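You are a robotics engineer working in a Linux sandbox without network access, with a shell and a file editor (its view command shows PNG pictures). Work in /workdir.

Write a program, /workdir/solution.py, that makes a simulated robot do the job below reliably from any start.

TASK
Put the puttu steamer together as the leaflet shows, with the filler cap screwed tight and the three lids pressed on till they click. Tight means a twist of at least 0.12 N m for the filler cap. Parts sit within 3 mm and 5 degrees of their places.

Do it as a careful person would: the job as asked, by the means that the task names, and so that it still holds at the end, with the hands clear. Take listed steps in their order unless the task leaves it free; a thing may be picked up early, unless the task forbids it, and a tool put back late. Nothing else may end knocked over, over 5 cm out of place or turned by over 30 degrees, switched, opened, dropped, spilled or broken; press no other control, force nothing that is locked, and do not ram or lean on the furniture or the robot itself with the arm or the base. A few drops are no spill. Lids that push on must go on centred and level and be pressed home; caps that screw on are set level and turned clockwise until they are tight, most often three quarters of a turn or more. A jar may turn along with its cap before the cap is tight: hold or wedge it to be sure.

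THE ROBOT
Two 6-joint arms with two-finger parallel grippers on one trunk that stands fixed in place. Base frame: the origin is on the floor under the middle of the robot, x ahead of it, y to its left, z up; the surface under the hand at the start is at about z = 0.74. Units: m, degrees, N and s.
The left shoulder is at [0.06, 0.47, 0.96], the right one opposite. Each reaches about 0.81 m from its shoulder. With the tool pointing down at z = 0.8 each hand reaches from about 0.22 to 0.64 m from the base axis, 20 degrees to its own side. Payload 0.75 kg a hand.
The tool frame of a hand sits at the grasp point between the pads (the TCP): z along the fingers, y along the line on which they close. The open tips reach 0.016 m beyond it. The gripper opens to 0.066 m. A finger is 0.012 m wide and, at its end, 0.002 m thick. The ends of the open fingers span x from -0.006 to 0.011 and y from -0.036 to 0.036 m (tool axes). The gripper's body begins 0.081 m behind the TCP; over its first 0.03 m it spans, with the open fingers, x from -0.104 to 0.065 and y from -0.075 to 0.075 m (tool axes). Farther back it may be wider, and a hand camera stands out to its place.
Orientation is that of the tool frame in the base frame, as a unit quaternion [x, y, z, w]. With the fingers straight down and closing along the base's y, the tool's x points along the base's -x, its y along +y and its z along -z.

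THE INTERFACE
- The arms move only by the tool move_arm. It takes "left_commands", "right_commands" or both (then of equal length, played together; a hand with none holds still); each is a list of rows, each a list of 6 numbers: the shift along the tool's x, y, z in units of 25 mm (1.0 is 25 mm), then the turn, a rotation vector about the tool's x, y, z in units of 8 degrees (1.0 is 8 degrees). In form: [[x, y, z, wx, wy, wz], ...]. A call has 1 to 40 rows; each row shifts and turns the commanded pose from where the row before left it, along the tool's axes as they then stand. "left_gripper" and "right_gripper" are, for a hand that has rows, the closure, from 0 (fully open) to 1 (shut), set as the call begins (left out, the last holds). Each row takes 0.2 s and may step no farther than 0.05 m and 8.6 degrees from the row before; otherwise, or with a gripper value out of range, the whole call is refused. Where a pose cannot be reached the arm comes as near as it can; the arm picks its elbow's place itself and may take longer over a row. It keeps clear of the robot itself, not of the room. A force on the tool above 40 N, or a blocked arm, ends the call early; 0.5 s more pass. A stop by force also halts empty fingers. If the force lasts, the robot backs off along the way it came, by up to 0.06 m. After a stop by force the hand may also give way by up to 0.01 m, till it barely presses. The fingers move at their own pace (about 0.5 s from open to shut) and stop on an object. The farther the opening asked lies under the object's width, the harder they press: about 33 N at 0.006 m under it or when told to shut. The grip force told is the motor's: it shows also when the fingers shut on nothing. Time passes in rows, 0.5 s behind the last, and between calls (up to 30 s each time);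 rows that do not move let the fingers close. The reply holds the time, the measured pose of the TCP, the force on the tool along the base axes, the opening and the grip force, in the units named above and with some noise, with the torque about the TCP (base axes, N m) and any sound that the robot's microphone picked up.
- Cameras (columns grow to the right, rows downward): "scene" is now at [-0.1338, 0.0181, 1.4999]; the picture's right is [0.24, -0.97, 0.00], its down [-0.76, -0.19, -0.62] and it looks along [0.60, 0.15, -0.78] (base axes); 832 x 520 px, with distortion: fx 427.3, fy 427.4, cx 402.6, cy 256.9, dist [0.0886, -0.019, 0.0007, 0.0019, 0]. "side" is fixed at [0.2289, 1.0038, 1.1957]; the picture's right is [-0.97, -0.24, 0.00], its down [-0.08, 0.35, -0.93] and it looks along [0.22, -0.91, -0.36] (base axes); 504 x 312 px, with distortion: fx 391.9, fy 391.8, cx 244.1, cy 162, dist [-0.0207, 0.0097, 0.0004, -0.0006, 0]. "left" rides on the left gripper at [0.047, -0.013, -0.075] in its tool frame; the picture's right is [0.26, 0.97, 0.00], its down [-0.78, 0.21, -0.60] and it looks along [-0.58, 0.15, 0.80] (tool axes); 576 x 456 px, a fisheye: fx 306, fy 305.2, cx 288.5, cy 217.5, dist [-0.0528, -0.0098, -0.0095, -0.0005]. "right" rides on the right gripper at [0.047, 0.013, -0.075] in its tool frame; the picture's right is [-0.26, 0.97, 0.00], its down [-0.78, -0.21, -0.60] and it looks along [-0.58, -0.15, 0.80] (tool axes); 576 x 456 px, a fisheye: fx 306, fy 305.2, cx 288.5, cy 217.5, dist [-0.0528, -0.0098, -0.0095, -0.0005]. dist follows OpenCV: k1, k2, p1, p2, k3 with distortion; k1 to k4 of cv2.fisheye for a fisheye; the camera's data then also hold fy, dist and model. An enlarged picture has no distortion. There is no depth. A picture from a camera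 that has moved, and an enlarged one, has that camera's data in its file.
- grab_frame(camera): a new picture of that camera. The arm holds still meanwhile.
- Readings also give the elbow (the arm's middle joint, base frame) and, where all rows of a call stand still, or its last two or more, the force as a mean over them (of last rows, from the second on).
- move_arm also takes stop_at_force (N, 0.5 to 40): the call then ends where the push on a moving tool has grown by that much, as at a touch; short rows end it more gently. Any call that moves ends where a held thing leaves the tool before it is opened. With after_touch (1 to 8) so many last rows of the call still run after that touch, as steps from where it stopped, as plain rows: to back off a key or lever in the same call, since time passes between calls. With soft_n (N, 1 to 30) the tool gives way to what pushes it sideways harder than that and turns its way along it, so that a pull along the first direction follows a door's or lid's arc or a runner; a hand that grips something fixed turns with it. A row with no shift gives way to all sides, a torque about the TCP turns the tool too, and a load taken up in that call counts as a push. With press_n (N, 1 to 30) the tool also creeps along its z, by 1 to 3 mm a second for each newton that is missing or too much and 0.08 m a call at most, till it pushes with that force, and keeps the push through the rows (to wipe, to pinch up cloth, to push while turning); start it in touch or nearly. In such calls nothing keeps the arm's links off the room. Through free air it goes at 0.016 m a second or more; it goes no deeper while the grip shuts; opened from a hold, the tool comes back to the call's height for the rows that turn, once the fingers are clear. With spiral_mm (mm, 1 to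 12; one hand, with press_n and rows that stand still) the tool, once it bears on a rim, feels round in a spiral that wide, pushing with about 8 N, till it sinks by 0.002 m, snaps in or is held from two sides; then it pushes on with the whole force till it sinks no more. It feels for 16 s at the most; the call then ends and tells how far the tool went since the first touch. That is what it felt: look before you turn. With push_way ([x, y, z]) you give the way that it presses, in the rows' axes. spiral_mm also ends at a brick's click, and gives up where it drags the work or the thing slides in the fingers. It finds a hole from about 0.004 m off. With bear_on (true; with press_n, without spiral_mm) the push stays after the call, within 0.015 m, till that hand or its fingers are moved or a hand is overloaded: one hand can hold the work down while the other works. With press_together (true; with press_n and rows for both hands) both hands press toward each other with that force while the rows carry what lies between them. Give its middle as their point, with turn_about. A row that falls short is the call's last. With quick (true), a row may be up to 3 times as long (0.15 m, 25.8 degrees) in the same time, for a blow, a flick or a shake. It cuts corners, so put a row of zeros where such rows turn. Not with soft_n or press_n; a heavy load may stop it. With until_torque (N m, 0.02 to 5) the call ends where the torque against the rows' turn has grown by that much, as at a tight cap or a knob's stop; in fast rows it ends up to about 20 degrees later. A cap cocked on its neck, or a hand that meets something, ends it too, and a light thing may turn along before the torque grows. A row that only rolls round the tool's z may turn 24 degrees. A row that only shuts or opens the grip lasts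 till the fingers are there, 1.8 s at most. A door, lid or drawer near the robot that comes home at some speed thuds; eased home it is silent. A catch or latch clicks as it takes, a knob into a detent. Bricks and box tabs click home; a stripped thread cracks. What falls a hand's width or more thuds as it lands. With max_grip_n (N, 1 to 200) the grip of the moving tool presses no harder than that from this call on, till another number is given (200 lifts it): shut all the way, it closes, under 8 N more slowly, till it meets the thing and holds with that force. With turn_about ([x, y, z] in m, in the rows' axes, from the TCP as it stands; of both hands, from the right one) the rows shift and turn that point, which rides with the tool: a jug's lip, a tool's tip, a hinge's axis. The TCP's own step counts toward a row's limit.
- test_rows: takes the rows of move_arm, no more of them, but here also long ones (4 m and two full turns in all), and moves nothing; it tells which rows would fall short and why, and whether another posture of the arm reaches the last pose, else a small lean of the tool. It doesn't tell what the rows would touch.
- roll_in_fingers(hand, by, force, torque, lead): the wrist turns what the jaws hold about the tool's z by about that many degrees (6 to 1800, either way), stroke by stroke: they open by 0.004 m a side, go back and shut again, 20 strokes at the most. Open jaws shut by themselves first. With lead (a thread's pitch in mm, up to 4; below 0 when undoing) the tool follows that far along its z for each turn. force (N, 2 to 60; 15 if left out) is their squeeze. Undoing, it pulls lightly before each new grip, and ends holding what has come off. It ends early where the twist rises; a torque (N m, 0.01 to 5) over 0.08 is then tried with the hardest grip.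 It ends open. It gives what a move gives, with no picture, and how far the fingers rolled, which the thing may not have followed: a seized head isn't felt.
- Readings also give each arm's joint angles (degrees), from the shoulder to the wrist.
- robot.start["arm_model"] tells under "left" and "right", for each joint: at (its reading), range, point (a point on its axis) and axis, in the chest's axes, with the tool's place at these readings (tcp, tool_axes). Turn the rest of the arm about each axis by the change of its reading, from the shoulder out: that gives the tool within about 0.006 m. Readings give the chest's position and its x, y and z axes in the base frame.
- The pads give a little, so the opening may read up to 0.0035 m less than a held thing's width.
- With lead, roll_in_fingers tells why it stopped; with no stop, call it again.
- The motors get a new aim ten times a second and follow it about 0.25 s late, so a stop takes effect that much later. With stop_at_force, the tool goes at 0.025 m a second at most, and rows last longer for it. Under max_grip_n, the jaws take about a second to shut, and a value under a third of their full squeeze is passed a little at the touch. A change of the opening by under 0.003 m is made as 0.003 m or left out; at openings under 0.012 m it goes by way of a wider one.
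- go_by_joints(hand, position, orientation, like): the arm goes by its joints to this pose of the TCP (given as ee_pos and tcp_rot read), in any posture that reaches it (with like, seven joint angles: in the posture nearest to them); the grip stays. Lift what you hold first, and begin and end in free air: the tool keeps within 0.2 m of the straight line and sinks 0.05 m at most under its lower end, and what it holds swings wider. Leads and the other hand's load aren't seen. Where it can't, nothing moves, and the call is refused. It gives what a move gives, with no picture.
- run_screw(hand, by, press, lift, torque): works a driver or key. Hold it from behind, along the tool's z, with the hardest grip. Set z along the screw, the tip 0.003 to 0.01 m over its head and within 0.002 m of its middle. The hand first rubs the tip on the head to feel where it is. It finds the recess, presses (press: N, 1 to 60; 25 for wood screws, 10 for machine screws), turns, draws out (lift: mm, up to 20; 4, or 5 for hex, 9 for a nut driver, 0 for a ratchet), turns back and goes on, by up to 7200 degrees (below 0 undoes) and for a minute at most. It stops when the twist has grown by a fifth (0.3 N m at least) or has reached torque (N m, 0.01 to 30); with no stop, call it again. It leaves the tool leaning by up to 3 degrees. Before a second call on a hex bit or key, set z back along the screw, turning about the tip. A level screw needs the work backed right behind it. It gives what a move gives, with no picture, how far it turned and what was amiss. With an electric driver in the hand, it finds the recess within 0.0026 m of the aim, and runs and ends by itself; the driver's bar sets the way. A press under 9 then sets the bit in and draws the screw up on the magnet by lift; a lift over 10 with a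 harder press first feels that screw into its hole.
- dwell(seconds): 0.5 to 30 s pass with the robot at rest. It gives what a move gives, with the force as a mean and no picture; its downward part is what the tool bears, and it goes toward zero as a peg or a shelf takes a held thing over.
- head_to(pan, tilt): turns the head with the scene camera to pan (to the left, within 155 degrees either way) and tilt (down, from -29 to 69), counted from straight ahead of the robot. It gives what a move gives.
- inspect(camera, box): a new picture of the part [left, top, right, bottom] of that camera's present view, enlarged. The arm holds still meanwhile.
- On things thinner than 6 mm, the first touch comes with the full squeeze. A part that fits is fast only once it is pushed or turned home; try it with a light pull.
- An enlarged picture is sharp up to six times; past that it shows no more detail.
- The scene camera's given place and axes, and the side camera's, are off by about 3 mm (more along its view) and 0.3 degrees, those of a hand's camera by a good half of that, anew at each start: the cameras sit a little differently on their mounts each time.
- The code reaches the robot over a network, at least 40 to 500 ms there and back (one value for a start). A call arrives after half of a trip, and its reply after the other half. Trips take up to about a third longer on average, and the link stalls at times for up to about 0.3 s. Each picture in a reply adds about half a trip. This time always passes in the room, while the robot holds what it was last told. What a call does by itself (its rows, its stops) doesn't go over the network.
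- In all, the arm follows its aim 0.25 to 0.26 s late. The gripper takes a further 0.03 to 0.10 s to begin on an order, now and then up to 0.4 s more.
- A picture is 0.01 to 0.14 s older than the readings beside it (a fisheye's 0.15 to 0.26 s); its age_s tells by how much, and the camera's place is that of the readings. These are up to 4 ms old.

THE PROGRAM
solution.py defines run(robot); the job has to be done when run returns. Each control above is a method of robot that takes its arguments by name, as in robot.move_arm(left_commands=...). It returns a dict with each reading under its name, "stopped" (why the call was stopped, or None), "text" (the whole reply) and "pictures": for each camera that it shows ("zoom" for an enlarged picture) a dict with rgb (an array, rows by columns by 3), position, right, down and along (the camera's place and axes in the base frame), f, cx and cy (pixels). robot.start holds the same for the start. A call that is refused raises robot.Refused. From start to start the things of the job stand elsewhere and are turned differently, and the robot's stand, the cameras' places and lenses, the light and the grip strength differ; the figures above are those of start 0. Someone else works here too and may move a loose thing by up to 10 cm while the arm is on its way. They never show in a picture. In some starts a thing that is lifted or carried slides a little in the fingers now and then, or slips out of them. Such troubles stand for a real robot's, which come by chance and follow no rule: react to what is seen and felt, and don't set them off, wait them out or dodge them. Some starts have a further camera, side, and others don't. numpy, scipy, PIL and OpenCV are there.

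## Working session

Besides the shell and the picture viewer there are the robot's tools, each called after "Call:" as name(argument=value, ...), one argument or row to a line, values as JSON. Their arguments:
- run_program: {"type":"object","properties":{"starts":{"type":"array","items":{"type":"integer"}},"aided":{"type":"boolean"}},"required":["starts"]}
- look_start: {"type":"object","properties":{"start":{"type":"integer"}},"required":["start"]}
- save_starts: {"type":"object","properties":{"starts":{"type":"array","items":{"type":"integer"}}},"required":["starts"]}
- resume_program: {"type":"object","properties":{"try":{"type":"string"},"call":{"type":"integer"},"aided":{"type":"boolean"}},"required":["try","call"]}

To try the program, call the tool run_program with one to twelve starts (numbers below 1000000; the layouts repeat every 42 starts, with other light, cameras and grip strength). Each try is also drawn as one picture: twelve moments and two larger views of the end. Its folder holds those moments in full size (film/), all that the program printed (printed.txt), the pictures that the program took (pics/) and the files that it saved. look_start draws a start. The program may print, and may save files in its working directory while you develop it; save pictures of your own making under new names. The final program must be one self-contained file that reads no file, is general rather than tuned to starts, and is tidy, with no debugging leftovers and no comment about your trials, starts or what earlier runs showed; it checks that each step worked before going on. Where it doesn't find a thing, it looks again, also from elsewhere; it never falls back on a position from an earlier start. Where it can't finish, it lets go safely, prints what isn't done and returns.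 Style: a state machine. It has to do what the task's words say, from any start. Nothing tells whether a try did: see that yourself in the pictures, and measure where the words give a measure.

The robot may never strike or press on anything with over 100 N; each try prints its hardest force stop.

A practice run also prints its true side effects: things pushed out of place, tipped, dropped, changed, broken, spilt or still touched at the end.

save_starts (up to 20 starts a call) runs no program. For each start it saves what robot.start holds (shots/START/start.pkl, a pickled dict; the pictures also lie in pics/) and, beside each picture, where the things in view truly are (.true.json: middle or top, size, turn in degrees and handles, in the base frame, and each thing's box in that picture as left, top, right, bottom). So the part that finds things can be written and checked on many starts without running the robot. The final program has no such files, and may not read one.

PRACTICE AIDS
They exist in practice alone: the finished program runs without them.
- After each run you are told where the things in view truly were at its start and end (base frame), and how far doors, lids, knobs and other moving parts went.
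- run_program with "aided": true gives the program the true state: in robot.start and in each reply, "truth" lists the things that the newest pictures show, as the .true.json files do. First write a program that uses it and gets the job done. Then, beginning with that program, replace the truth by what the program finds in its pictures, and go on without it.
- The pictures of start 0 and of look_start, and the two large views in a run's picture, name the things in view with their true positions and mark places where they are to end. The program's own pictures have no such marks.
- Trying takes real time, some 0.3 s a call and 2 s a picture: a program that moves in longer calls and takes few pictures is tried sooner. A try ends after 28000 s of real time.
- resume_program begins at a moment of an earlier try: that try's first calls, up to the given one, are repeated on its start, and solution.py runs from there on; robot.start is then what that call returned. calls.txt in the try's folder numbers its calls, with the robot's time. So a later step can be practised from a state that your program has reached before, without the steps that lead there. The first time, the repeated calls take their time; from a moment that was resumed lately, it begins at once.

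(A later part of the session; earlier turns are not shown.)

```bash
cd /workdir; wc -l src/*.py; ls dev tmp runs | head -120
```

```text
  159 src/10_math.py
  129 src/20_parts.py
  207 src/30_vision.py
  259 src/40_arm.py
  207 src/50_scene.py
  170 src/60_plan.py
  445 src/70_job.py
 1576 total
dev:
b.sh
base.py
build.py
cal1.py
cal2.py
cal3.py
cal4.py
dbg.py
dbg_old.py
dry.py
e1.py
e2.py
e3.py
e4.py
fing.py
geo.py
k1.py
k2.py
k3.py
k4.py
l.sh
mont.py
off.py
s1.py
s2.py
tail.py
v1.py

runs:
003_start0
004_start0
005_start0
005_start12
005_start4
006_start0
006_start1
006_start2
007_start3
007_start4
007_start5
008_start6
008_start7
009_start8
010_start1
011_start1
012_start1
013_start0
013_start2
013_start39
014_start0
014_start39
015_start0
016_start0
017_start0
018_start0

tmp:
cal1.pkl
geo.pkl
geo_0_0_scene.png
geo_0_10_scene.png
geo_0_11_side.png
geo_0_12_scene.png
geo_0_13_side.png
geo_0_14_scene.png
geo_0_15_side.png
geo_0_1_side.png
geo_0_2_scene.png
geo_0_3_side.png
geo_0_4_scene.png
geo_0_5_side.png
geo_0_6_scene.png
geo_0_7_side.png
geo_0_8_scene.png
geo_0_9_side.png
geo_12_32_scene.png
geo_12_33_side.png
geo_12_34_scene.png
geo_12_35_side.png
geo_12_36_scene.png
geo_12_37_side.png
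geo_12_38_scene.png
geo_12_39_side.png
geo_12_40_scene.png
geo_12_41_side.png
geo_12_42_scene.png
geo_12_43_side.png
geo_12_44_scene.png
geo_12_45_side.png
geo_12_46_scene.png
geo_12_47_side.png
geo_4_16_scene.png
geo_4_17_side.png
geo_4_18_scene.png
geo_4_19_side.png
geo_4_20_scene.png
geo_4_21_side.png
geo_4_22_scene.png
geo_4_23_side.png
geo_4_24_scene.png
geo_4_25_side.png
geo_4_26_scene.png
geo_4_27_side.png
geo_4_28_scene.png
geo_4_29_side.png
geo_4_30_scene.png
geo_4_31_side.png
m.png
m2.png
opt.py
t.py
top.txt
x.py
x_cap.py
x_ring.py
```

```bash
cd /workdir; cat src/00*.py src/10_math.py src/20_parts.py
```

```text
import itertools
from collections import Counter, namedtuple

import cv2
import numpy as np
from scipy.sparse.csgraph import dijkstra
from scipy.spatial.transform import Rotation

MM = 0.001
UP = np.array([0.0, 0.0, 1.0])


class Trouble(Exception):
    """A step didn't work out."""


# ---------------------------------------------------------------- rigid motions (4 x 4 matrices)

def norm(v):
    return np.linalg.norm(v, axis=-1)


def unit(v):
    return v / np.maximum(norm(v), 1e-12)[..., None]


def heading(angle):
    return np.stack([np.cos(angle), np.sin(angle), 0 * angle], -1)


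def turn(rotvec):
    return cv2.Rodrigues(np.asarray(rotvec, float))[0]


def rotvec(rot):
    return Rotation.from_matrix(rot).as_rotvec()


def spin(axis, angle):
    """Rotations about the x, y or z axis (0, 1 or 2)."""
    i, j = (axis + 1) % 3, (axis + 2) % 3
    out = np.zeros(np.shape(angle) + (3, 3))
    out[..., axis, axis] = 1
    out[..., i, i] = out[..., j, j] = np.cos(angle)
    out[..., j, i] = np.sin(angle)
    out[..., i, j] = -np.sin(angle)
    return out


def pose(pos=(0, 0, 0), rot=np.eye(3)):
    out = np.zeros(np.broadcast_shapes(np.shape(pos)[:-1], np.shape(rot)[:-2]) + (4, 4))
    out[..., :3, :3], out[..., :3, 3], out[..., 3, 3] = rot, pos, 1
    return out


def inverse(T):
    return pose(-T[:3, :3].T @ T[:3, 3], T[:3, :3].T)


def apply(T, points):
    if T.ndim > 2:
        return points @ np.swapaxes(T[:, :3, :3], 1, 2) + T[:, None, :3, 3]
    return np.asarray(points) @ T[:3, :3].T + T[:3, 3]


def shifted(T, by):
    return pose(T[..., :3, 3] + by, T[..., :3, :3])


def padded(points, margin):
    return (points[:, None] + margin * np.vstack([np.eye(3), -np.eye(3)])).reshape(-1, 3)


def twist_between(A, B):
    """The shift and the turn, in the outer axes, that take A onto B."""
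    return np.r_[B[:3, 3] - A[:3, 3], rotvec(B[:3, :3] @ A[:3, :3].T)]


def carried(twists, lever):
    """Twists (in columns), told about a point that lies by lever from where they were told."""
    return np.vstack([twists[:3] + np.cross(twists[3:], lever, axis=0), twists[3:]])


def swing(a, b):
    """The shortest rotation that takes the direction a to b."""
    axis = np.cross(a, b)
    return turn(unit(axis) * np.arctan2(norm(axis), a @ b))


def angle_between(a, b):
    return np.degrees(np.arctan2(norm(np.cross(a, b)), a @ b))


def wrapped(angle):
    return (angle + np.pi) % (2 * np.pi) - np.pi


def spread(shift, tilt):
    """Covariance of a twist from deviations in mm and degrees (each one number, or three)."""
    return np.diag(np.r_[np.ones(3) * shift * MM, np.radians(np.ones(3) * tilt)] ** 2 + 1e-16)


# ---------------------------------------------------------------- where things are, and how unsure that is

class Belief:
    """Corrections to the places of all things, with one covariance over all of them."""

    def __init__(self):
        self.x, self.cov = np.zeros(0), np.zeros((0, 0))

    def slot(self, size):
        self.x, self.cov = np.pad(self.x, (0, size)), np.pad(self.cov, (0, size))
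        return slice(len(self.x) - size, len(self.x))


class Frame:
    """A thing that rides on its parent (None: on the floor), at a place that pictures may correct."""

    def __init__(self, belief):
        self.belief, self.slot = belief, belief.slot(6)
        self.parent = self.local = self.slack = None

    def put(self, parent, T, cov):
        """It is now at T, give or take cov (in its own axes) against the parent."""
        self.parent, self.local, self.slack = parent, inverse(parent.T) @ T if parent else T, cov
        self.belief.x[self.slot] = self.belief.cov[self.slot] = self.belief.cov[:, self.slot] = 0
        self.loosen(cov)

    def loosen(self, cov):
        self.belief.cov[self.slot, self.slot] += cov

    @property
    def T(self):
        error = self.belief.x[self.slot]
        local = self.local @ pose(error[:3], turn(error[3:]))
        return self.parent.T @ local if self.parent else local

    @property
    def pos(self):
        return self.T[:3, 3]

    @property
    def axis(self):
        return self.T[:3, 2]

    def slope(self):
        """How it moves with each number of the belief (6 rows)."""
        if self.parent:
            out = carried(self.parent.slope(), self.pos - self.parent.pos)
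            rot = self.parent.T[:3, :3] @ self.local[:3, :3]
        else:
            out, rot = np.zeros((6, len(self.belief.x))), self.local[:3, :3]
        out[:, self.slot] += np.kron(np.eye(2), rot)
        return out

    def slope_against(self, other):
        return self.slope() - carried(other.slope(), self.pos - other.pos)


# ---------------------------------------------------------------- the parts (mm, from the middle of each foot)

NOZZLES = 52 * heading(np.radians([0.0, 120.0, 240.0]))


def rim(r, z, at=(0, 0, 0), weight=1.0):
    """A circular edge."""
    return ("rim", r, z, z, np.array(at, float), weight)


def wall(r, low, high, at=(0, 0, 0), weight=1.0):
    """The two sides of a cylinder, as seen from the eye."""
    return ("wall", r, low, high, np.array(at, float), weight)


def solid(inner, outer, low, high, at=(0, 0, 0)):
    """A hollow cylinder that hides what is behind it and that the hands must not hit."""
    return (at[0], at[1], inner, outer, low, high)


EDGES = {
    "pot": [rim(85, 85), rim(72.6, 84.6)],
    "plate": [rim(86.9, 9.9), wall(9, 12, 35), rim(9, 36.5, weight=0.5)]
    + [edge for at in NOZZLES for edge in
       (rim(4.65, 30.5, at, 2.0), rim(19.5, 30.4, at, 0.6), rim(21.5, 28.4, at, 0.6), rim(21.5, 10.3, at, 0.4))],
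    "cap": [rim(12.5, 14), wall(12.9, 1, 13), rim(12.9, 0.5, weight=0.5)],
    "ring": [rim(28, 7), rim(22.3, 6.9), rim(27.9, 0.3, weight=0.6)],
    "tube": [rim(23.4, 150, weight=1.5), wall(25, 48, 148), wall(25, 2, 42, weight=0.5), rim(28.2, 44.7, weight=0.7),
             rim(25, 0, weight=0.4)],
    "sleeve": [rim(26, 49.8, weight=1.5), rim(29.6, 48), wall(29.8, 3, 47), rim(29.8, 2.2, weight=0.6)],
    "sieve": [rim(21, 2.4, weight=1.5), wall(1.3, 10, 105, weight=0.7), wall(5.4, 111, 122), rim(5.4, 110.2),
              rim(4.2, 124.3, weight=0.5)],
    "lid": [rim(27, 8.6), rim(27.5, 0, weight=0.5), wall(7.9, 18, 24), rim(7.9, 17), rim(7.2, 25.2, weight=0.7)],
}
SOLIDS = {
    "pot": [solid(73, 85, 83, 85), solid(84, 93, 28, 58), solid(72, 84, 10, 72), solid(0, 62, 0, 10)],
    "plate": [solid(0, 87, 7, 10), solid(0, 9, 10, 36.5), solid(0, 5.7, 36, 44.6)]
    + [solid(0, 21.5, 10, 28.5, at) for at in NOZZLES] + [solid(0, 19.5, 28, 30.4, at) for at in NOZZLES],
    "cap": [solid(0, 12.8, 0, 14)],
    "ring": [solid(22.3, 28, 0, 7)],
    "tube": [solid(23.2, 25, 0, 150), solid(23.2, 28.2, 42.5, 45)],
    "sleeve": [solid(26, 29.8, 0, 49)],
    "sieve": [solid(0, 21, 0, 2.5), solid(0, 1.5, 2, 110), solid(0, 5.4, 110, 124)],
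    "lid": [solid(0, 27.4, 0, 8.6), solid(0, 5, 8, 17), solid(0, 7.8, 17, 25)],
}
HEIGHT = {kind: max(body[5] for body in bodies) for kind, bodies in SOLIDS.items()}
RADIUS = {kind: max(body[3] for body in bodies) for kind, bodies in SOLIDS.items()}
SKIN = {kind: np.vstack([(x, y, z) + outer * heading(np.linspace(0, 2 * np.pi, 4 + int(outer / 2), endpoint=False))
                         for x, y, _, outer, low, high in bodies
                         for z in np.linspace(low, high, 2 + int((high - low) / 15))]) * MM
        for kind, bodies in SOLIDS.items()}
COUNT = {"pot": 1, "plate": 1, "cap": 1, "ring": 3, "tube": 3, "sleeve": 3, "sieve": 3, "lid": 3}


class Part(Frame):
    """One part of the steamer."""

    def __init__(self, belief, kind):
        super().__init__(belief)
        self.kind = kind

    def at(self, height):
        """The point on its axis at that height in mm."""
        return apply(self.T, UP * height * MM)

    @property
    def stack(self):
        """Itself and the parts that bear it."""
        return [self] + (self.parent.stack if isinstance(self.parent, Part) else [])

    @property
    def middle(self):
        return self.at(HEIGHT[self.kind] / 2)

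    @property
    def extent(self):
        return np.hypot(RADIUS[self.kind], HEIGHT[self.kind] / 2) * MM

    @property
    def skin(self):
        return apply(self.T, SKIN[self.kind])

    def outline(self, eye, step):
        """Points on its edges, some step mm apart, with their directions and weights."""
        T = self.T
        eye = apply(inverse(T), eye) / MM
        points, ways, weights = [], [], []
        for shape, r, low, high, at, weight in EDGES[self.kind]:
            if shape == "rim":
                out = heading(np.linspace(0, 2 * np.pi, int(np.clip(2 * np.pi * r / step, 12, 120)), endpoint=False))
                z, way = np.full(len(out), low), np.cross(UP, out)
            else:
                dx, dy = (eye - at)[:2]
                if np.hypot(dx, dy) < 1.3 * r:
                    continue
                n = int(np.clip((high - low) / step, 3, 30))
                out = heading(np.arctan2(dy, dx) + np.arccos(r / np.hypot(dx, dy)) * np.repeat([1, -1], n))
                z, way = np.tile(np.linspace(low, high, n), 2), np.tile(UP, (2 * n, 1))
            points.append(at + r * out + z[:, None] * UP)
            ways.append(way)
            weights.append(np.full(len(z), weight))
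        return apply(T, np.vstack(points) * MM), np.vstack(ways) @ T[:3, :3].T, np.hstack(weights)

    def hides(self, points, eye):
        """Which of the points it hides from the eye."""
        back = inverse(self.T)
        p = apply(back, points) / MM
        ray = apply(back, eye) / MM - p + 1e-9
        hidden = np.zeros(len(p), bool)
        for x, y, inner, outer, low, high in SOLIDS[self.kind]:
            ends = np.clip([(low + 0.7 - p[:, 2]) / ray[:, 2], (high - 0.7 - p[:, 2]) / ray[:, 2]], 0, 1)
            first, last = ends.min(0), ends.max(0)
            q, d = p[:, :2] - (x, y), ray[:, :2]
            nearest = np.clip(-(q * d).sum(1) / (d * d).sum(1), first, last)
            near, one, other = (norm(q + t[:, None] * d) for t in (nearest, first, last))
            hidden |= (last > first) & (near < outer - 0.6) & (np.maximum(one, other) > inner + 0.6)
        return hidden

    def distance(self, points):
        """How far each point is from it (m)."""
        p = apply(inverse(self.T), points) / MM
        gaps = []
        for x, y, inner, outer, low, high in SOLIDS[self.kind]:
            r, z = np.hypot(p[..., 0] - x, p[..., 1] - y), p[..., 2]
            across, along = np.maximum(inner - r, r - outer), np.maximum(low - z, z - high)
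            gaps.append(np.hypot(np.maximum(across, 0), np.maximum(along, 0)) + np.minimum(np.maximum(across, along), 0))
        return np.min(gaps, 0) * MM

cat: 'src/00*.py': No such file or directory
```

```bash
cd /workdir; cat src/30_vision.py src/40_arm.py
```

```text
# ---------------------------------------------------------------- pictures, and fitting the parts' edges to them

def camera_pose(pic):
    axes = Rotation.from_matrix(np.column_stack([pic["right"], pic["down"], pic["along"]]))
    return pose(pic["position"], axes.as_matrix())


class View:
    """A picture and the frame of its camera. free marks the pixels that may show parts."""

    def __init__(self, pic, camera):
        self.rgb, self.camera = pic["rgb"], camera
        self.size = np.array(self.rgb.shape[1::-1])
        self.f = np.array([pic["f"], pic.get("fy", pic["f"])])
        self.centre = np.array([pic["cx"], pic["cy"]])
        self.dist, self.fisheye = pic.get("dist"), pic.get("model") == "fisheye"
        self.free = np.zeros(self.rgb.shape[:2], np.uint8)
        self.free[3:-3, 3:-3] = 1
        if self.fisheye:
            rows, cols = np.indices(self.free.shape)
            self.free[np.hypot(cols - self.centre[0], rows - self.centre[1]) > 0.96 * self.f[0]] = 0
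        self.image = np.sqrt(self.rgb.astype(np.float32) + 12) * 24
        self.smooth = cv2.GaussianBlur(self.image, (0, 0), 0.7)
        self.maps = {}

    def project(self, points):
        c = apply(inverse(self.camera.T), points)
        if self.fisheye:
            r = norm(c[..., :2]) + 1e-12
            angle = np.minimum(np.arctan2(r, c[..., 2]), 1.3)
            xy = c[..., :2] * (angle * np.polyval(np.r_[self.dist[::-1], 1], angle ** 2) / r)[..., None]
        else:
            xy = c[..., :2] / np.maximum(c[..., 2:], 1e-3)
            if self.dist is not None:
                k1, k2, p1, p2, k3 = self.dist
                x, y = np.clip(xy[..., 0], -1.8, 1.8), np.clip(xy[..., 1], -1.8, 1.8)
                r2 = x * x + y * y
                gain = 1 + r2 * (k1 + r2 * (k2 + r2 * k3))
                xy = np.stack([x * gain + 2 * p1 * x * y + p2 * (r2 + 2 * x * x),
                               y * gain + 2 * p2 * x * y + p1 * (r2 + 2 * y * y)], -1)
        return xy * self.f + self.centre

    def shows(self, uv):
        at = np.clip(np.round(uv).astype(int), 0, self.size - 1)
        return self.free[at[..., 1], at[..., 0]] > 0

    def cover(self, points, margin):
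        """Rule out the part of the picture that a convex body with these corners takes up."""
        hull = cv2.convexHull(np.clip(self.project(points), -9999, 9999).astype(np.int32))
        cv2.fillConvexPoly(self.free, hull, 0)
        cv2.polylines(self.free, [hull], True, 0, 2 * margin)

    def edge_maps(self, blur):
        """For each of eight directions, how surely (0 to 1) an edge across it lies near each pixel."""
        if blur not in self.maps:
            if 0 not in self.maps:
                soft = cv2.GaussianBlur(self.image, (0, 0), 1.0)
                dx, dy = cv2.Sobel(soft, -1, 1, 0) / 8, cv2.Sobel(soft, -1, 0, 1) / 8
                xx, yy, xy = (dx * dx).sum(2), (dy * dy).sum(2), (dx * dy).sum(2)
                way, strength = 0.5 * np.arctan2(2 * xy, xx - yy), np.hypot(xx - yy, 2 * xy)
                sure = strength / (strength + 20 + 12 * np.median(strength))
                self.maps[0] = [(sure * np.cos(way - k * np.pi / 8) ** 12).astype(np.float32) for k in range(8)]
            disc = cv2.getStructuringElement(cv2.MORPH_ELLIPSE, (2 * (blur // 2) + 1,) * 2)
            maps = np.array([cv2.GaussianBlur(cv2.dilate(m, disc), (0, 0), 0.5 * blur) for m in self.maps[0]])
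            maps[:, self.free == 0] = 0.2
            self.maps[blur] = maps
        return self.maps[blur]

    def edges_across(self, uv, normal, reach):
        """The edges on a line across each point: offsets in pixels, and how sure each is (0 where there is none)."""
        steps = np.arange(-reach - 1.5, reach + 1.6, 0.5)
        line = steps[None, :, None] * normal[:, None]
        along = normal[:, ::-1] * (1, -1)
        colour = sum(cv2.remap(self.smooth, ((uv + k * along)[:, None] + line).astype(np.float32), None,
                               cv2.INTER_LINEAR, borderMode=cv2.BORDER_REPLICATE) for k in (-1.5, 0, 1.5)) / 3
        slope = norm(colour[:, 4:] - colour[:, :-4])
        before, here, after = slope[:, :-2], slope[:, 1:-1], slope[:, 2:]
        peak = (here >= before) & (here > after)
        offset = steps[3:-3] + 0.25 * peak * (before - after) / np.minimum(before - 2 * here + after, -1e-6)
        return offset, peak * here ** 2 / (here ** 2 + 14 * here + 150)


class Trace:
    """The edge points of a part that a view should show, some pixels apart, and how they move with the part."""

    def __init__(self, view, part, points, ways, weights):
        self.view, self.part, self.weights = view, part, weights
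        self.uv = view.project(points)
        slope = np.stack(view.project(points + 1e-5 * np.eye(3)[:, None]) - self.uv, -1) / 1e-5
        self.normal = unit((slope @ ways[..., None])[..., 0])[:, ::-1] * (1, -1)
        self.motion = np.concatenate([slope, np.cross((points - part.pos)[:, None], slope)], -1)

    def moves(self, twists):
        return (self.motion.reshape(-1, 6).astype(np.float32) @ twists.astype(np.float32)).reshape(len(self.uv), 2, -1)

    def scores(self, twists, blur):
        """How much of it lies on edges after each of the twists (in columns)."""
        moves = self.moves(twists)
        cols, rows = (np.clip(moves[:, k] + self.uv[:, k, None] + 0.5, 0, self.view.size[k] - 1).astype(int) for k in (0, 1))
        way = np.round(np.arctan2(self.normal[:, 1], self.normal[:, 0]) * 8 / np.pi).astype(int) % 8
        return self.weights @ self.view.edge_maps(blur)[way[:, None], rows, cols]


def traces(view, parts, others, pixels):
    """The traces of the parts in a view, without what they and the others hide."""
    eye, found = view.camera.pos, []
    for index, part in enumerate(parts):
        points, ways, weights = part.outline(eye, pixels * norm(part.at(20) - eye) / view.f[0] / MM)
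        found.append((points, ways, weights, np.full(len(points), index)))
    columns = [np.concatenate(column) for column in zip(*found)]
    keep = view.shows(view.project(columns[0]))
    for part in list(parts) + list(others):
        keep[keep] = ~part.hides(columns[0][keep], eye)
    chosen = [keep & (columns[3] == index) for index in range(len(parts))]
    return [Trace(view, part, *(column[mine] for column in columns[:3]))
            for part, mine in zip(parts, chosen) if mine.sum() >= 4]


class Fit:
    """Corrects the belief till the edges of the parts lie on those in the views. The others only hide things."""

    def __init__(self, views, parts, others=()):
        self.views, self.parts, self.others = views, parts, others
        self.belief = parts[0].belief
        self.start = self.belief.x.copy()
        self.root = np.linalg.cholesky(self.belief.cov + 1e-14 * np.eye(len(self.start)))
        self.u, self.cov = np.zeros(len(self.start)), np.eye(len(self.start))
        self.hits = []

    def traces(self, pixels):
        """Each trace with the twist of its part against its camera per standard deviation."""
        return [(trace, trace.part.slope_against(view.camera) @ self.root)
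                for view in self.views for trace in traces(view, self.parts, self.others, pixels)]

    def move(self, step):
        self.u = self.u + step
        self.belief.x[:] = self.start + self.root @ self.u

    def search(self, rounds=7, draws=2000):
        """Find the edges roughly, anywhere within the belief's uncertainty."""
        random, lines = np.random.default_rng(0), self.traces(9)
        if not lines:
            return self
        sway = sum(slope.T @ np.einsum("pia,pib->ab", trace.motion, trace.motion) @ slope / len(trace.uv)
                   for trace, slope in lines)
        size, ways = np.linalg.eigh(sway)
        ways = ways[:, size > 1.5][:, -14:]
        cov = 1.5 * np.eye(ways.shape[1])
        for _ in range(rounds if ways.size else 0):
            tries = np.linalg.cholesky(cov) @ random.standard_normal((len(cov), draws))
            tries[:, 0] = 0
            score, widest = -0.5 * ((tries + (self.u @ ways)[:, None]) ** 2).sum(0), 0
            for trace, slope in lines:
                twists = slope @ ways @ tries
                swept = np.median(trace.moves(twists[:, :50]).std(2))
                score += trace.scores(twists, int(np.clip(swept / 3.5, 1, 5)))
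                widest = max(widest, swept)
            best = tries[:, np.argsort(-score)[:30]]
            self.move(ways @ best[:, 0])
            cov = 0.02 * (best - best[:, :1]) @ (best - best[:, :1]).T + 0.1 * cov
            if widest < 1.5:
                break
            lines = self.traces(9)
        return self

    def refine(self, widths=(3.0, 1.8, 1.2, 1.0)):
        """Lay the edges exactly."""
        for width in widths:
            lines = [(trace, slope, (trace.normal[..., None] * trace.motion).sum(1))
                     + trace.view.edges_across(trace.uv, trace.normal, np.ceil(3 * width))
                     for trace, slope in self.traces(4)]
            step = np.zeros(len(self.u))
            for _ in range(4):
                matrix, pull, self.hits = np.eye(len(step)), -self.u, []
                for trace, slope, across, offset, sure in lines:
                    miss = offset - (across @ (slope @ step))[:, None]
                    merit = sure * np.exp(-0.5 * (miss / width) ** 2)
                    pick = np.arange(len(merit)), merit.argmax(1)
                    weighted = across.T * trace.weights * merit[pick] / (3 * width ** 2)
                    matrix += slope.T @ (weighted @ across) @ slope
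                    pull = pull + slope.T @ (weighted @ offset[pick])
                    self.hits.append((trace, (sure * (abs(miss) < 1.2)).max(1) > 0.2))
                step = np.linalg.solve(matrix, pull)
            self.cov = np.linalg.inv(matrix)
            self.move(step)
        return self

    def match(self, part=None, view=None):
        """The share of the edges in sight that were found, and how many points are in sight."""
        mine = [(trace.weights, hit) for trace, hit in self.hits if part in (None, trace.part) and view in (None, trace.view)]
        if not mine:
            return 0.0, 0
        weights, hit = (np.concatenate(column) for column in zip(*mine))
        return weights @ hit / weights.sum(), len(hit)

    def merit(self):
        return sum(trace.weights @ (hit - 0.5) for trace, hit in self.hits)

    def accept(self):
        self.move(0)
        cov = self.root @ self.cov @ self.root.T
        self.belief.cov[:] = (cov + cov.T) / 2

    def undo(self):
        self.belief.x[:] = self.start


# ---------------------------------------------------------------- the arms

UPPER_ARM, FOREARM, HAND = 0.30594, 0.3, 0.1998
ELBOW_BEND = np.radians(11.31)
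JOINT_RANGE = np.radians([[-175, 175], [-92.7, 81.3], [-9.3, 166.7], [-175, 175], [-105, 126], [-175, 175]])
OPEN = 0.066
BRISK = 0.2  # m/s; faster moves need quick rows
CAMERA_ON_LEFT_HAND = pose((0.0471, -0.0128, -0.0745), spin(2, np.radians(-14.83)) @ spin(1, np.radians(-36.65)) @ spin(2, np.pi / 2))
STIFFNESS = np.array([63.0, 370.0, 330.0, 15.0, 55.0, 15.0])  # N m per radian
FRICTION = np.radians([0.13, 0.68, 0.38, 0.15, 0.17, 0.12])  # how far a moving joint trails its aim
SAG = np.radians([0.0, 0.112, 0.078, 0.0, 0.15, 0.0])  # how far it hangs under its aim, per N m of weight
CREEP = np.array([5.0, 22.0, 20.0])  # s in which the first three joints creep up to an aim within their friction

# A finger's sections (z, x from, x to, thickness) and the boxes of the gripper's body (x, y, z ranges), mm in tool axes.
FINGER = np.array([(16, -4, 8, 2), (-15, -14, 18, 13), (-42, -23, 27, 23), (-55, -25, 35, 26), (-80, -22, 24, 26)])
BODY = [((-33, 33), (-75, 75), (-125, -81)), ((-35, 35), (-50, 50), (-215, -125)),
        ((25, 67), (-33, 33), (-115, -72)), ((-104, -25), (-30, 30), (-140, -83))]


def finger_pieces(gap):
    """The corners of convex pieces that make up the two fingers, in the tool's frame."""
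    sections = [np.array([(x * MM, side * (gap / 2 + y * MM), z * MM) for x in (x0, x1) for y in (0, thick)])
                for side in (1, -1) for z, x0, x1, thick in FINGER]
    return [np.linspace(sections[k], sections[k + 1], 7) for k in range(len(sections) - 1) if k != len(FINGER) - 1]


def finger_points(gap):
    corners = np.concatenate(finger_pieces(gap))
    return np.concatenate([corners, (corners[:, :2] + corners[:, 2:]) / 2], 1).reshape(-1, 3)


def box_points(box):
    grid = np.stack(np.meshgrid(*(np.linspace(low, high, (high - low) // 15 + 2) for low, high in box)), -1).reshape(-1, 3)
    return grid[((grid == grid.min(0)) | (grid == grid.max(0))).any(1)] * MM


BODY_POINTS = np.vstack([box_points(box) for box in BODY])


class Arm:
    """One arm. Its angles q are those that the motors read; T is where the tool truly is thought to be."""

    def __init__(self, robot, belief, name):
        self.robot, self.belief, self.name = robot, belief, name
        self.side = 1 if name == "left" else -1
        self.shoulder = np.round(np.add(robot.start["arm_model"][name]["point"][1], robot.start["chest position"]), 3)
        self.slot = belief.slot(13)
        belief.cov[self.slot, self.slot] = np.diag(np.r_[np.radians([1.2, 0.8, 0.8, 2.5, 1.2, 2.5, 0.04, 0.06, 0.4, 0.6]), [0.5 * MM] * 3] ** 2)
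        self.read(robot.start)
        self.aim = self.q.copy()
        self.bias, self.closure, self.sure = np.zeros(6), 0.0, False
        self.load, self.parked = None, False
        mirror = np.diag([1, self.side, 1, 1]) @ CAMERA_ON_LEFT_HAND @ np.diag([self.side, 1, 1, 1])
        self.camera = Frame(belief)
        self.camera.put(self, self.T @ mirror, spread(1.5, 0.2))

    # -- geometry

    def chain(self, q):
        """For true angles: each joint's place and axis, and the tool's pose."""
        place, rot, places, axes = self.shoulder + 0 * q[..., :3], np.eye(3), [], []
        for k, (axis, length) in enumerate(zip((2, 1, 1, 2, 1, 2), (0, UPPER_ARM, FOREARM, 0, 0, HAND))):
            rot = rot @ spin(axis, q[..., k])
            places.append(place)
            axes.append(rot[..., axis])
            place = place + length * rot[..., 2]
        return np.stack(places, -2), np.stack(axes, -2), pose(place, rot)

    def angles(self, T):
        """The true angles for tool poses, with the elbow up; NaN where the arm is too short."""
        wrist = T[..., :3, 3] - HAND * T[..., :3, 2] - self.shoulder
        way, span = np.arctan2(wrist[..., 1], wrist[..., 0]), norm(wrist)
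        cosine = (span ** 2 - UPPER_ARM ** 2 - FOREARM ** 2) / (2 * UPPER_ARM * FOREARM)
        elbow = np.arccos(np.where(abs(cosine) < 1, cosine, np.nan))
        lean = np.arccos(wrist[..., 2] / span) - np.arctan2(FOREARM * np.sin(elbow), UPPER_ARM + FOREARM * np.cos(elbow))
        rest = np.swapaxes(spin(2, way) @ spin(1, lean + elbow), -1, -2) @ T[..., :3, :3]
        return np.stack([way, lean, elbow, np.arctan2(rest[..., 1, 2], rest[..., 0, 2]),
                         np.arccos(np.clip(rest[..., 2, 2], -1, 1)), np.arctan2(rest[..., 2, 1], -rest[..., 2, 0])], -1)

    def jacobian(self, q):
        places, axes, T = self.chain(q)
        return np.hstack([np.cross(axes, T[:3, 3] - places), axes]).T

    def weight_torques(self, q):
        places, axes, T = self.chain(q)
        masses = ((places[..., 2, :], 0.9, 1), (places[..., 3, :], 1.0, 2), (T[..., :3, 3] - 0.12 * T[..., :3, 2], 0.9, 4))
        return sum((np.cross(at[..., None, :] - places, -9.8 * mass * UP) * axes).sum(-1) * (np.arange(6) <= last)
                   for at, mass, last in masses)

    def play(self, q):
        """By how much the true angles differ from those that are read."""
        error = self.belief.x[self.slot]
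        return error[:6] + self.weight_torques(q) * np.r_[0, error[6:10], 0]

    def tool(self, q):
        return shifted(self.chain(q + self.play(q))[2], self.belief.x[self.slot][10:])

    def solve(self, T):
        """The readings at which the tool truly is at T."""
        true = self.angles(shifted(T, -self.belief.x[self.slot][10:]))
        return true - self.play(true - self.play(true))

    @property
    def T(self):
        key = self.q.tobytes() + self.belief.x[self.slot].tobytes()
        if key != self.known[0]:
            self.known = key, self.tool(self.q)
        return self.known[1]

    @property
    def pos(self):
        return self.T[:3, 3]

    def slope(self):
        jacobian, out = self.jacobian(self.q + self.play(self.q)), np.zeros((6, len(self.belief.x)))
        out[:, self.slot] = np.hstack([jacobian, (jacobian * self.weight_torques(self.q))[:, 1:5], np.eye(6, 3)])
        return out

    # -- motion

    def read(self, reply):
        mine = {key[len(self.name) + 1:]: value for key, value in reply.items() if key.startswith(self.name + "_")}
        q = np.radians(np.delete(mine["joint angles"], 2)) * (-self.side, 1, 1, -self.side, 1, -self.side)
        q[1:3] += ELBOW_BEND, -ELBOW_BEND
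        told = pose(mine["ee_pos"], Rotation.from_quat(mine["tcp_rot"]).as_matrix())
        weighted = self.jacobian(q).T * (25, 25, 25, 1, 1, 1)
        self.q = q + np.linalg.solve(weighted @ self.jacobian(q) + np.eye(6), weighted @ twist_between(self.chain(q)[2], told))
        self.gap, self.force, self.torque = mine["finger_gap"], np.array(mine["contact_force"]), np.array(mine["ft_torque"])
        self.known = None, None

    def call(self, control, **arguments):
        reply = getattr(self.robot, control)(**arguments)
        self.read(reply)
        self.belief.cov[self.slot, self.slot] += np.diag(np.r_[np.radians([0.006] * 3 + [0.012] * 3), [0] * 4, [0.05 * MM] * 3] ** 2)
        return reply

    def take_over(self):
        """In free air: make sure of the pose that the motors aim at, which rows only change relatively."""
        self.aim = self.q + self.hang(self.q)
        T = self.chain(self.aim)[2]
        self.call("go_by_joints", hand=self.name, position=T[:3, 3].tolist(),
                  orientation=Rotation.from_matrix(T[:3, :3]).as_quat().tolist())
        self.sure = True

    def send(self, aims, **options):
        """Give the motors these angles, one set a row."""
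        options[self.name + "_gripper"] = self.closure
        for first in range(0, len(aims), 40):
            poses = self.chain(np.vstack([self.aim, aims[first:first + 40]]))[2]
            steps = [inverse(before) @ after for before, after in zip(poses, poses[1:])]
            options[self.name + "_commands"] = [np.r_[step[:3, 3] / 0.025, np.degrees(rotvec(step[:3, :3])) / 8].tolist()
                                                for step in steps]
            reply = self.call("move_arm", **options)
            before, self.aim = self.aim, np.array(aims[first:first + 40][-1])
            if reply["stopped"] and "until_torque" in options:
                self.aim, self.sure = np.r_[before[:5], self.q[5] + self.torque[2] / STIFFNESS[5]], False
                break
            if reply["stopped"]:
                self.aim, self.sure = self.q + self.hang(self.q), False
                raise Trouble(f"the {self.name} arm was stopped: {reply['stopped']}")
        return reply

    def hang(self, q):
        """The lead at which no joint is strained."""
        return self.bias - SAG * self.weight_torques(q)

    def pressing(self, q, force):
        """The aim at which the tool, held up at the posture q, pushes straight down with that force."""
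        lead = -force * self.jacobian(q)[2] / STIFFNESS
        return q + self.hang(q) + lead + np.clip(4 * lead, -FRICTION, FRICTION)

    def relax(self):
        self.send([self.q + self.hang(self.q)] * 2)

    def roll_to(self, angle, pace, **options):
        """Turn the last joint alone to that angle, by pace degrees a row."""
        goal = np.r_[self.aim[:5], np.radians(angle)]
        rows = int(np.ceil(abs(angle - np.degrees(self.aim[5])) / pace))
        return self.send(np.vstack([np.linspace(self.aim, goal, rows + 1)[1:], goal]), **options)

    def dip(self, angle):
        """Sink by the shoulder alone, which strays less than a move of all joints."""
        goal, lead = self.aim + np.eye(6)[1] * angle, np.eye(6)[1] * FRICTION
        self.send(np.vstack([np.linspace(self.aim + lead, goal + lead, 5), goal + lead, goal + lead, goal]))

    def paced(self, path, speed):
        """Postures along a path, one a row, that start and end gently."""
        fine = np.vstack([np.linspace(a, b, 12)[:-1] for a, b in zip(path, path[1:])] + [path[-1]])
        poses = self.chain(fine)[2]
        turned = np.arccos(np.clip(((poses[1:, :3, :3] * poses[:-1, :3, :3]).sum((1, 2)) - 1) / 2, -1, 1))
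        rows = np.maximum(norm(np.diff(poses[:, :3, 3], axis=0)) / (0.2 * speed), turned / (0.33 if speed > BRISK else 0.12))
        clock = np.r_[0, np.cumsum(rows + 1e-9)]
        count = np.arange(1, np.ceil(clock[-1] + 1.2) + 1)
        times = np.cumsum(np.minimum(1, 0.45 * np.minimum(count, count[::-1])))
        return np.column_stack([np.interp(times * clock[-1] / times[-1], clock, joint) for joint in fine.T])

    def follow(self, legs, speed, free=True):
        """Go along these legs of readings, leading each joint by its friction, and come to rest unstrained."""
        path = self.q[None]
        for leg in legs:
            path = np.vstack([path, self.paced(np.vstack([path[-1], leg]), speed)])
        steps = np.diff(path, axis=0)
        way = np.sign(steps) * (np.ptp(path, axis=0) > 0.4 * FRICTION.min())
        aims = path[1:] + self.hang(path[1:]) + way * FRICTION
        first = np.linspace(self.aim, aims[0] - steps[0], 2 + int(abs(aims[0] - steps[0] - self.aim).max() / 0.03))[1:]
        self.send(np.vstack([first, aims, aims[-1], aims[-1], path[-1] + self.hang(path[-1])]), quick=speed > BRISK)
        if free:
            moved = abs(steps[-3:].sum(0)) > 1.5 * FRICTION
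            self.bias += 0.25 * moved * np.clip(path[-1] - self.q, -0.01, 0.01)
            note("followed", speed, np.degrees(path[-1] - self.q), way[-1], np.degrees(self.bias))

    def lines(self, *goals):
        """Legs of readings that take the tool straight from here to each of these poses in turn."""
        legs = []
        for start, goal in zip((self.T,) + goals, goals):
            twist = twist_between(start, goal)
            shares = np.linspace(0, 1, 2 + int(norm(twist[:3]) / 0.01 + norm(twist[3:]) / 0.05))[1:]
            legs.append(self.solve(np.array([pose(start[:3, 3] + s * twist[:3], turn(s * twist[3:]) @ start[:3, :3]) for s in shares])))
        path = np.vstack([self.q] + legs)
        if not within_range(path[1:], 0.5).all() or abs(np.diff(path, axis=0)).max() > 1:
            raise Trouble(f"the {self.name} arm doesn't reach there")
        return legs

    def settle(self, point, goal, within):
        """Bring a point of the tool's frame to the goal with the first three joints, whose last bit is crept."""
        boost = np.ones(3)
        for _ in range(8):
            now, before = apply(self.T, point), self.q[:3]
            miss = goal - now
            if norm(miss * (1, 1, 0.3)) < within:
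                break
            step = np.linalg.solve(carried(self.jacobian(self.q), now - self.pos)[:3, :3], miss)
            jump = abs(step) > 0.5 * FRICTION[:3]
            lead = np.where(jump, step + np.sign(step) * FRICTION[:3] * boost, np.clip(step * CREEP / 2, -FRICTION[:3], FRICTION[:3]) * 0.9)
            base, hold = (self.q + self.hang(self.q))[:3], self.aim[3:]
            self.send([np.r_[base + lead, hold]] * (4 if jump.any() else 11) + [np.r_[base + step, hold]])
            note("settle", miss / MM, np.degrees(step), np.degrees(lead), np.degrees(self.q[:3] - before))
            boost = np.where(jump & ((self.q[:3] - before) / step < 0.4), boost + 0.35, 1)

    def pause(self, rows, **options):
        return self.send([self.aim] * rows, **options)

    def set_opening(self, gap):
        """The fingers go there during the next move."""
        self.closure = float(np.clip(1 - gap / OPEN, 0, 1))

    def open_to(self, gap):
        self.set_opening(gap)
        self.pause(1)

    def shut(self, force):
        self.closure = 1.0
        self.pause(5 if force < 8 else 2, max_grip_n=force)


def within_range(q, margin):
    return ((q > JOINT_RANGE[:, 0] + np.radians(margin)) & (q < JOINT_RANGE[:, 1] - np.radians(margin))).all(-1)
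```

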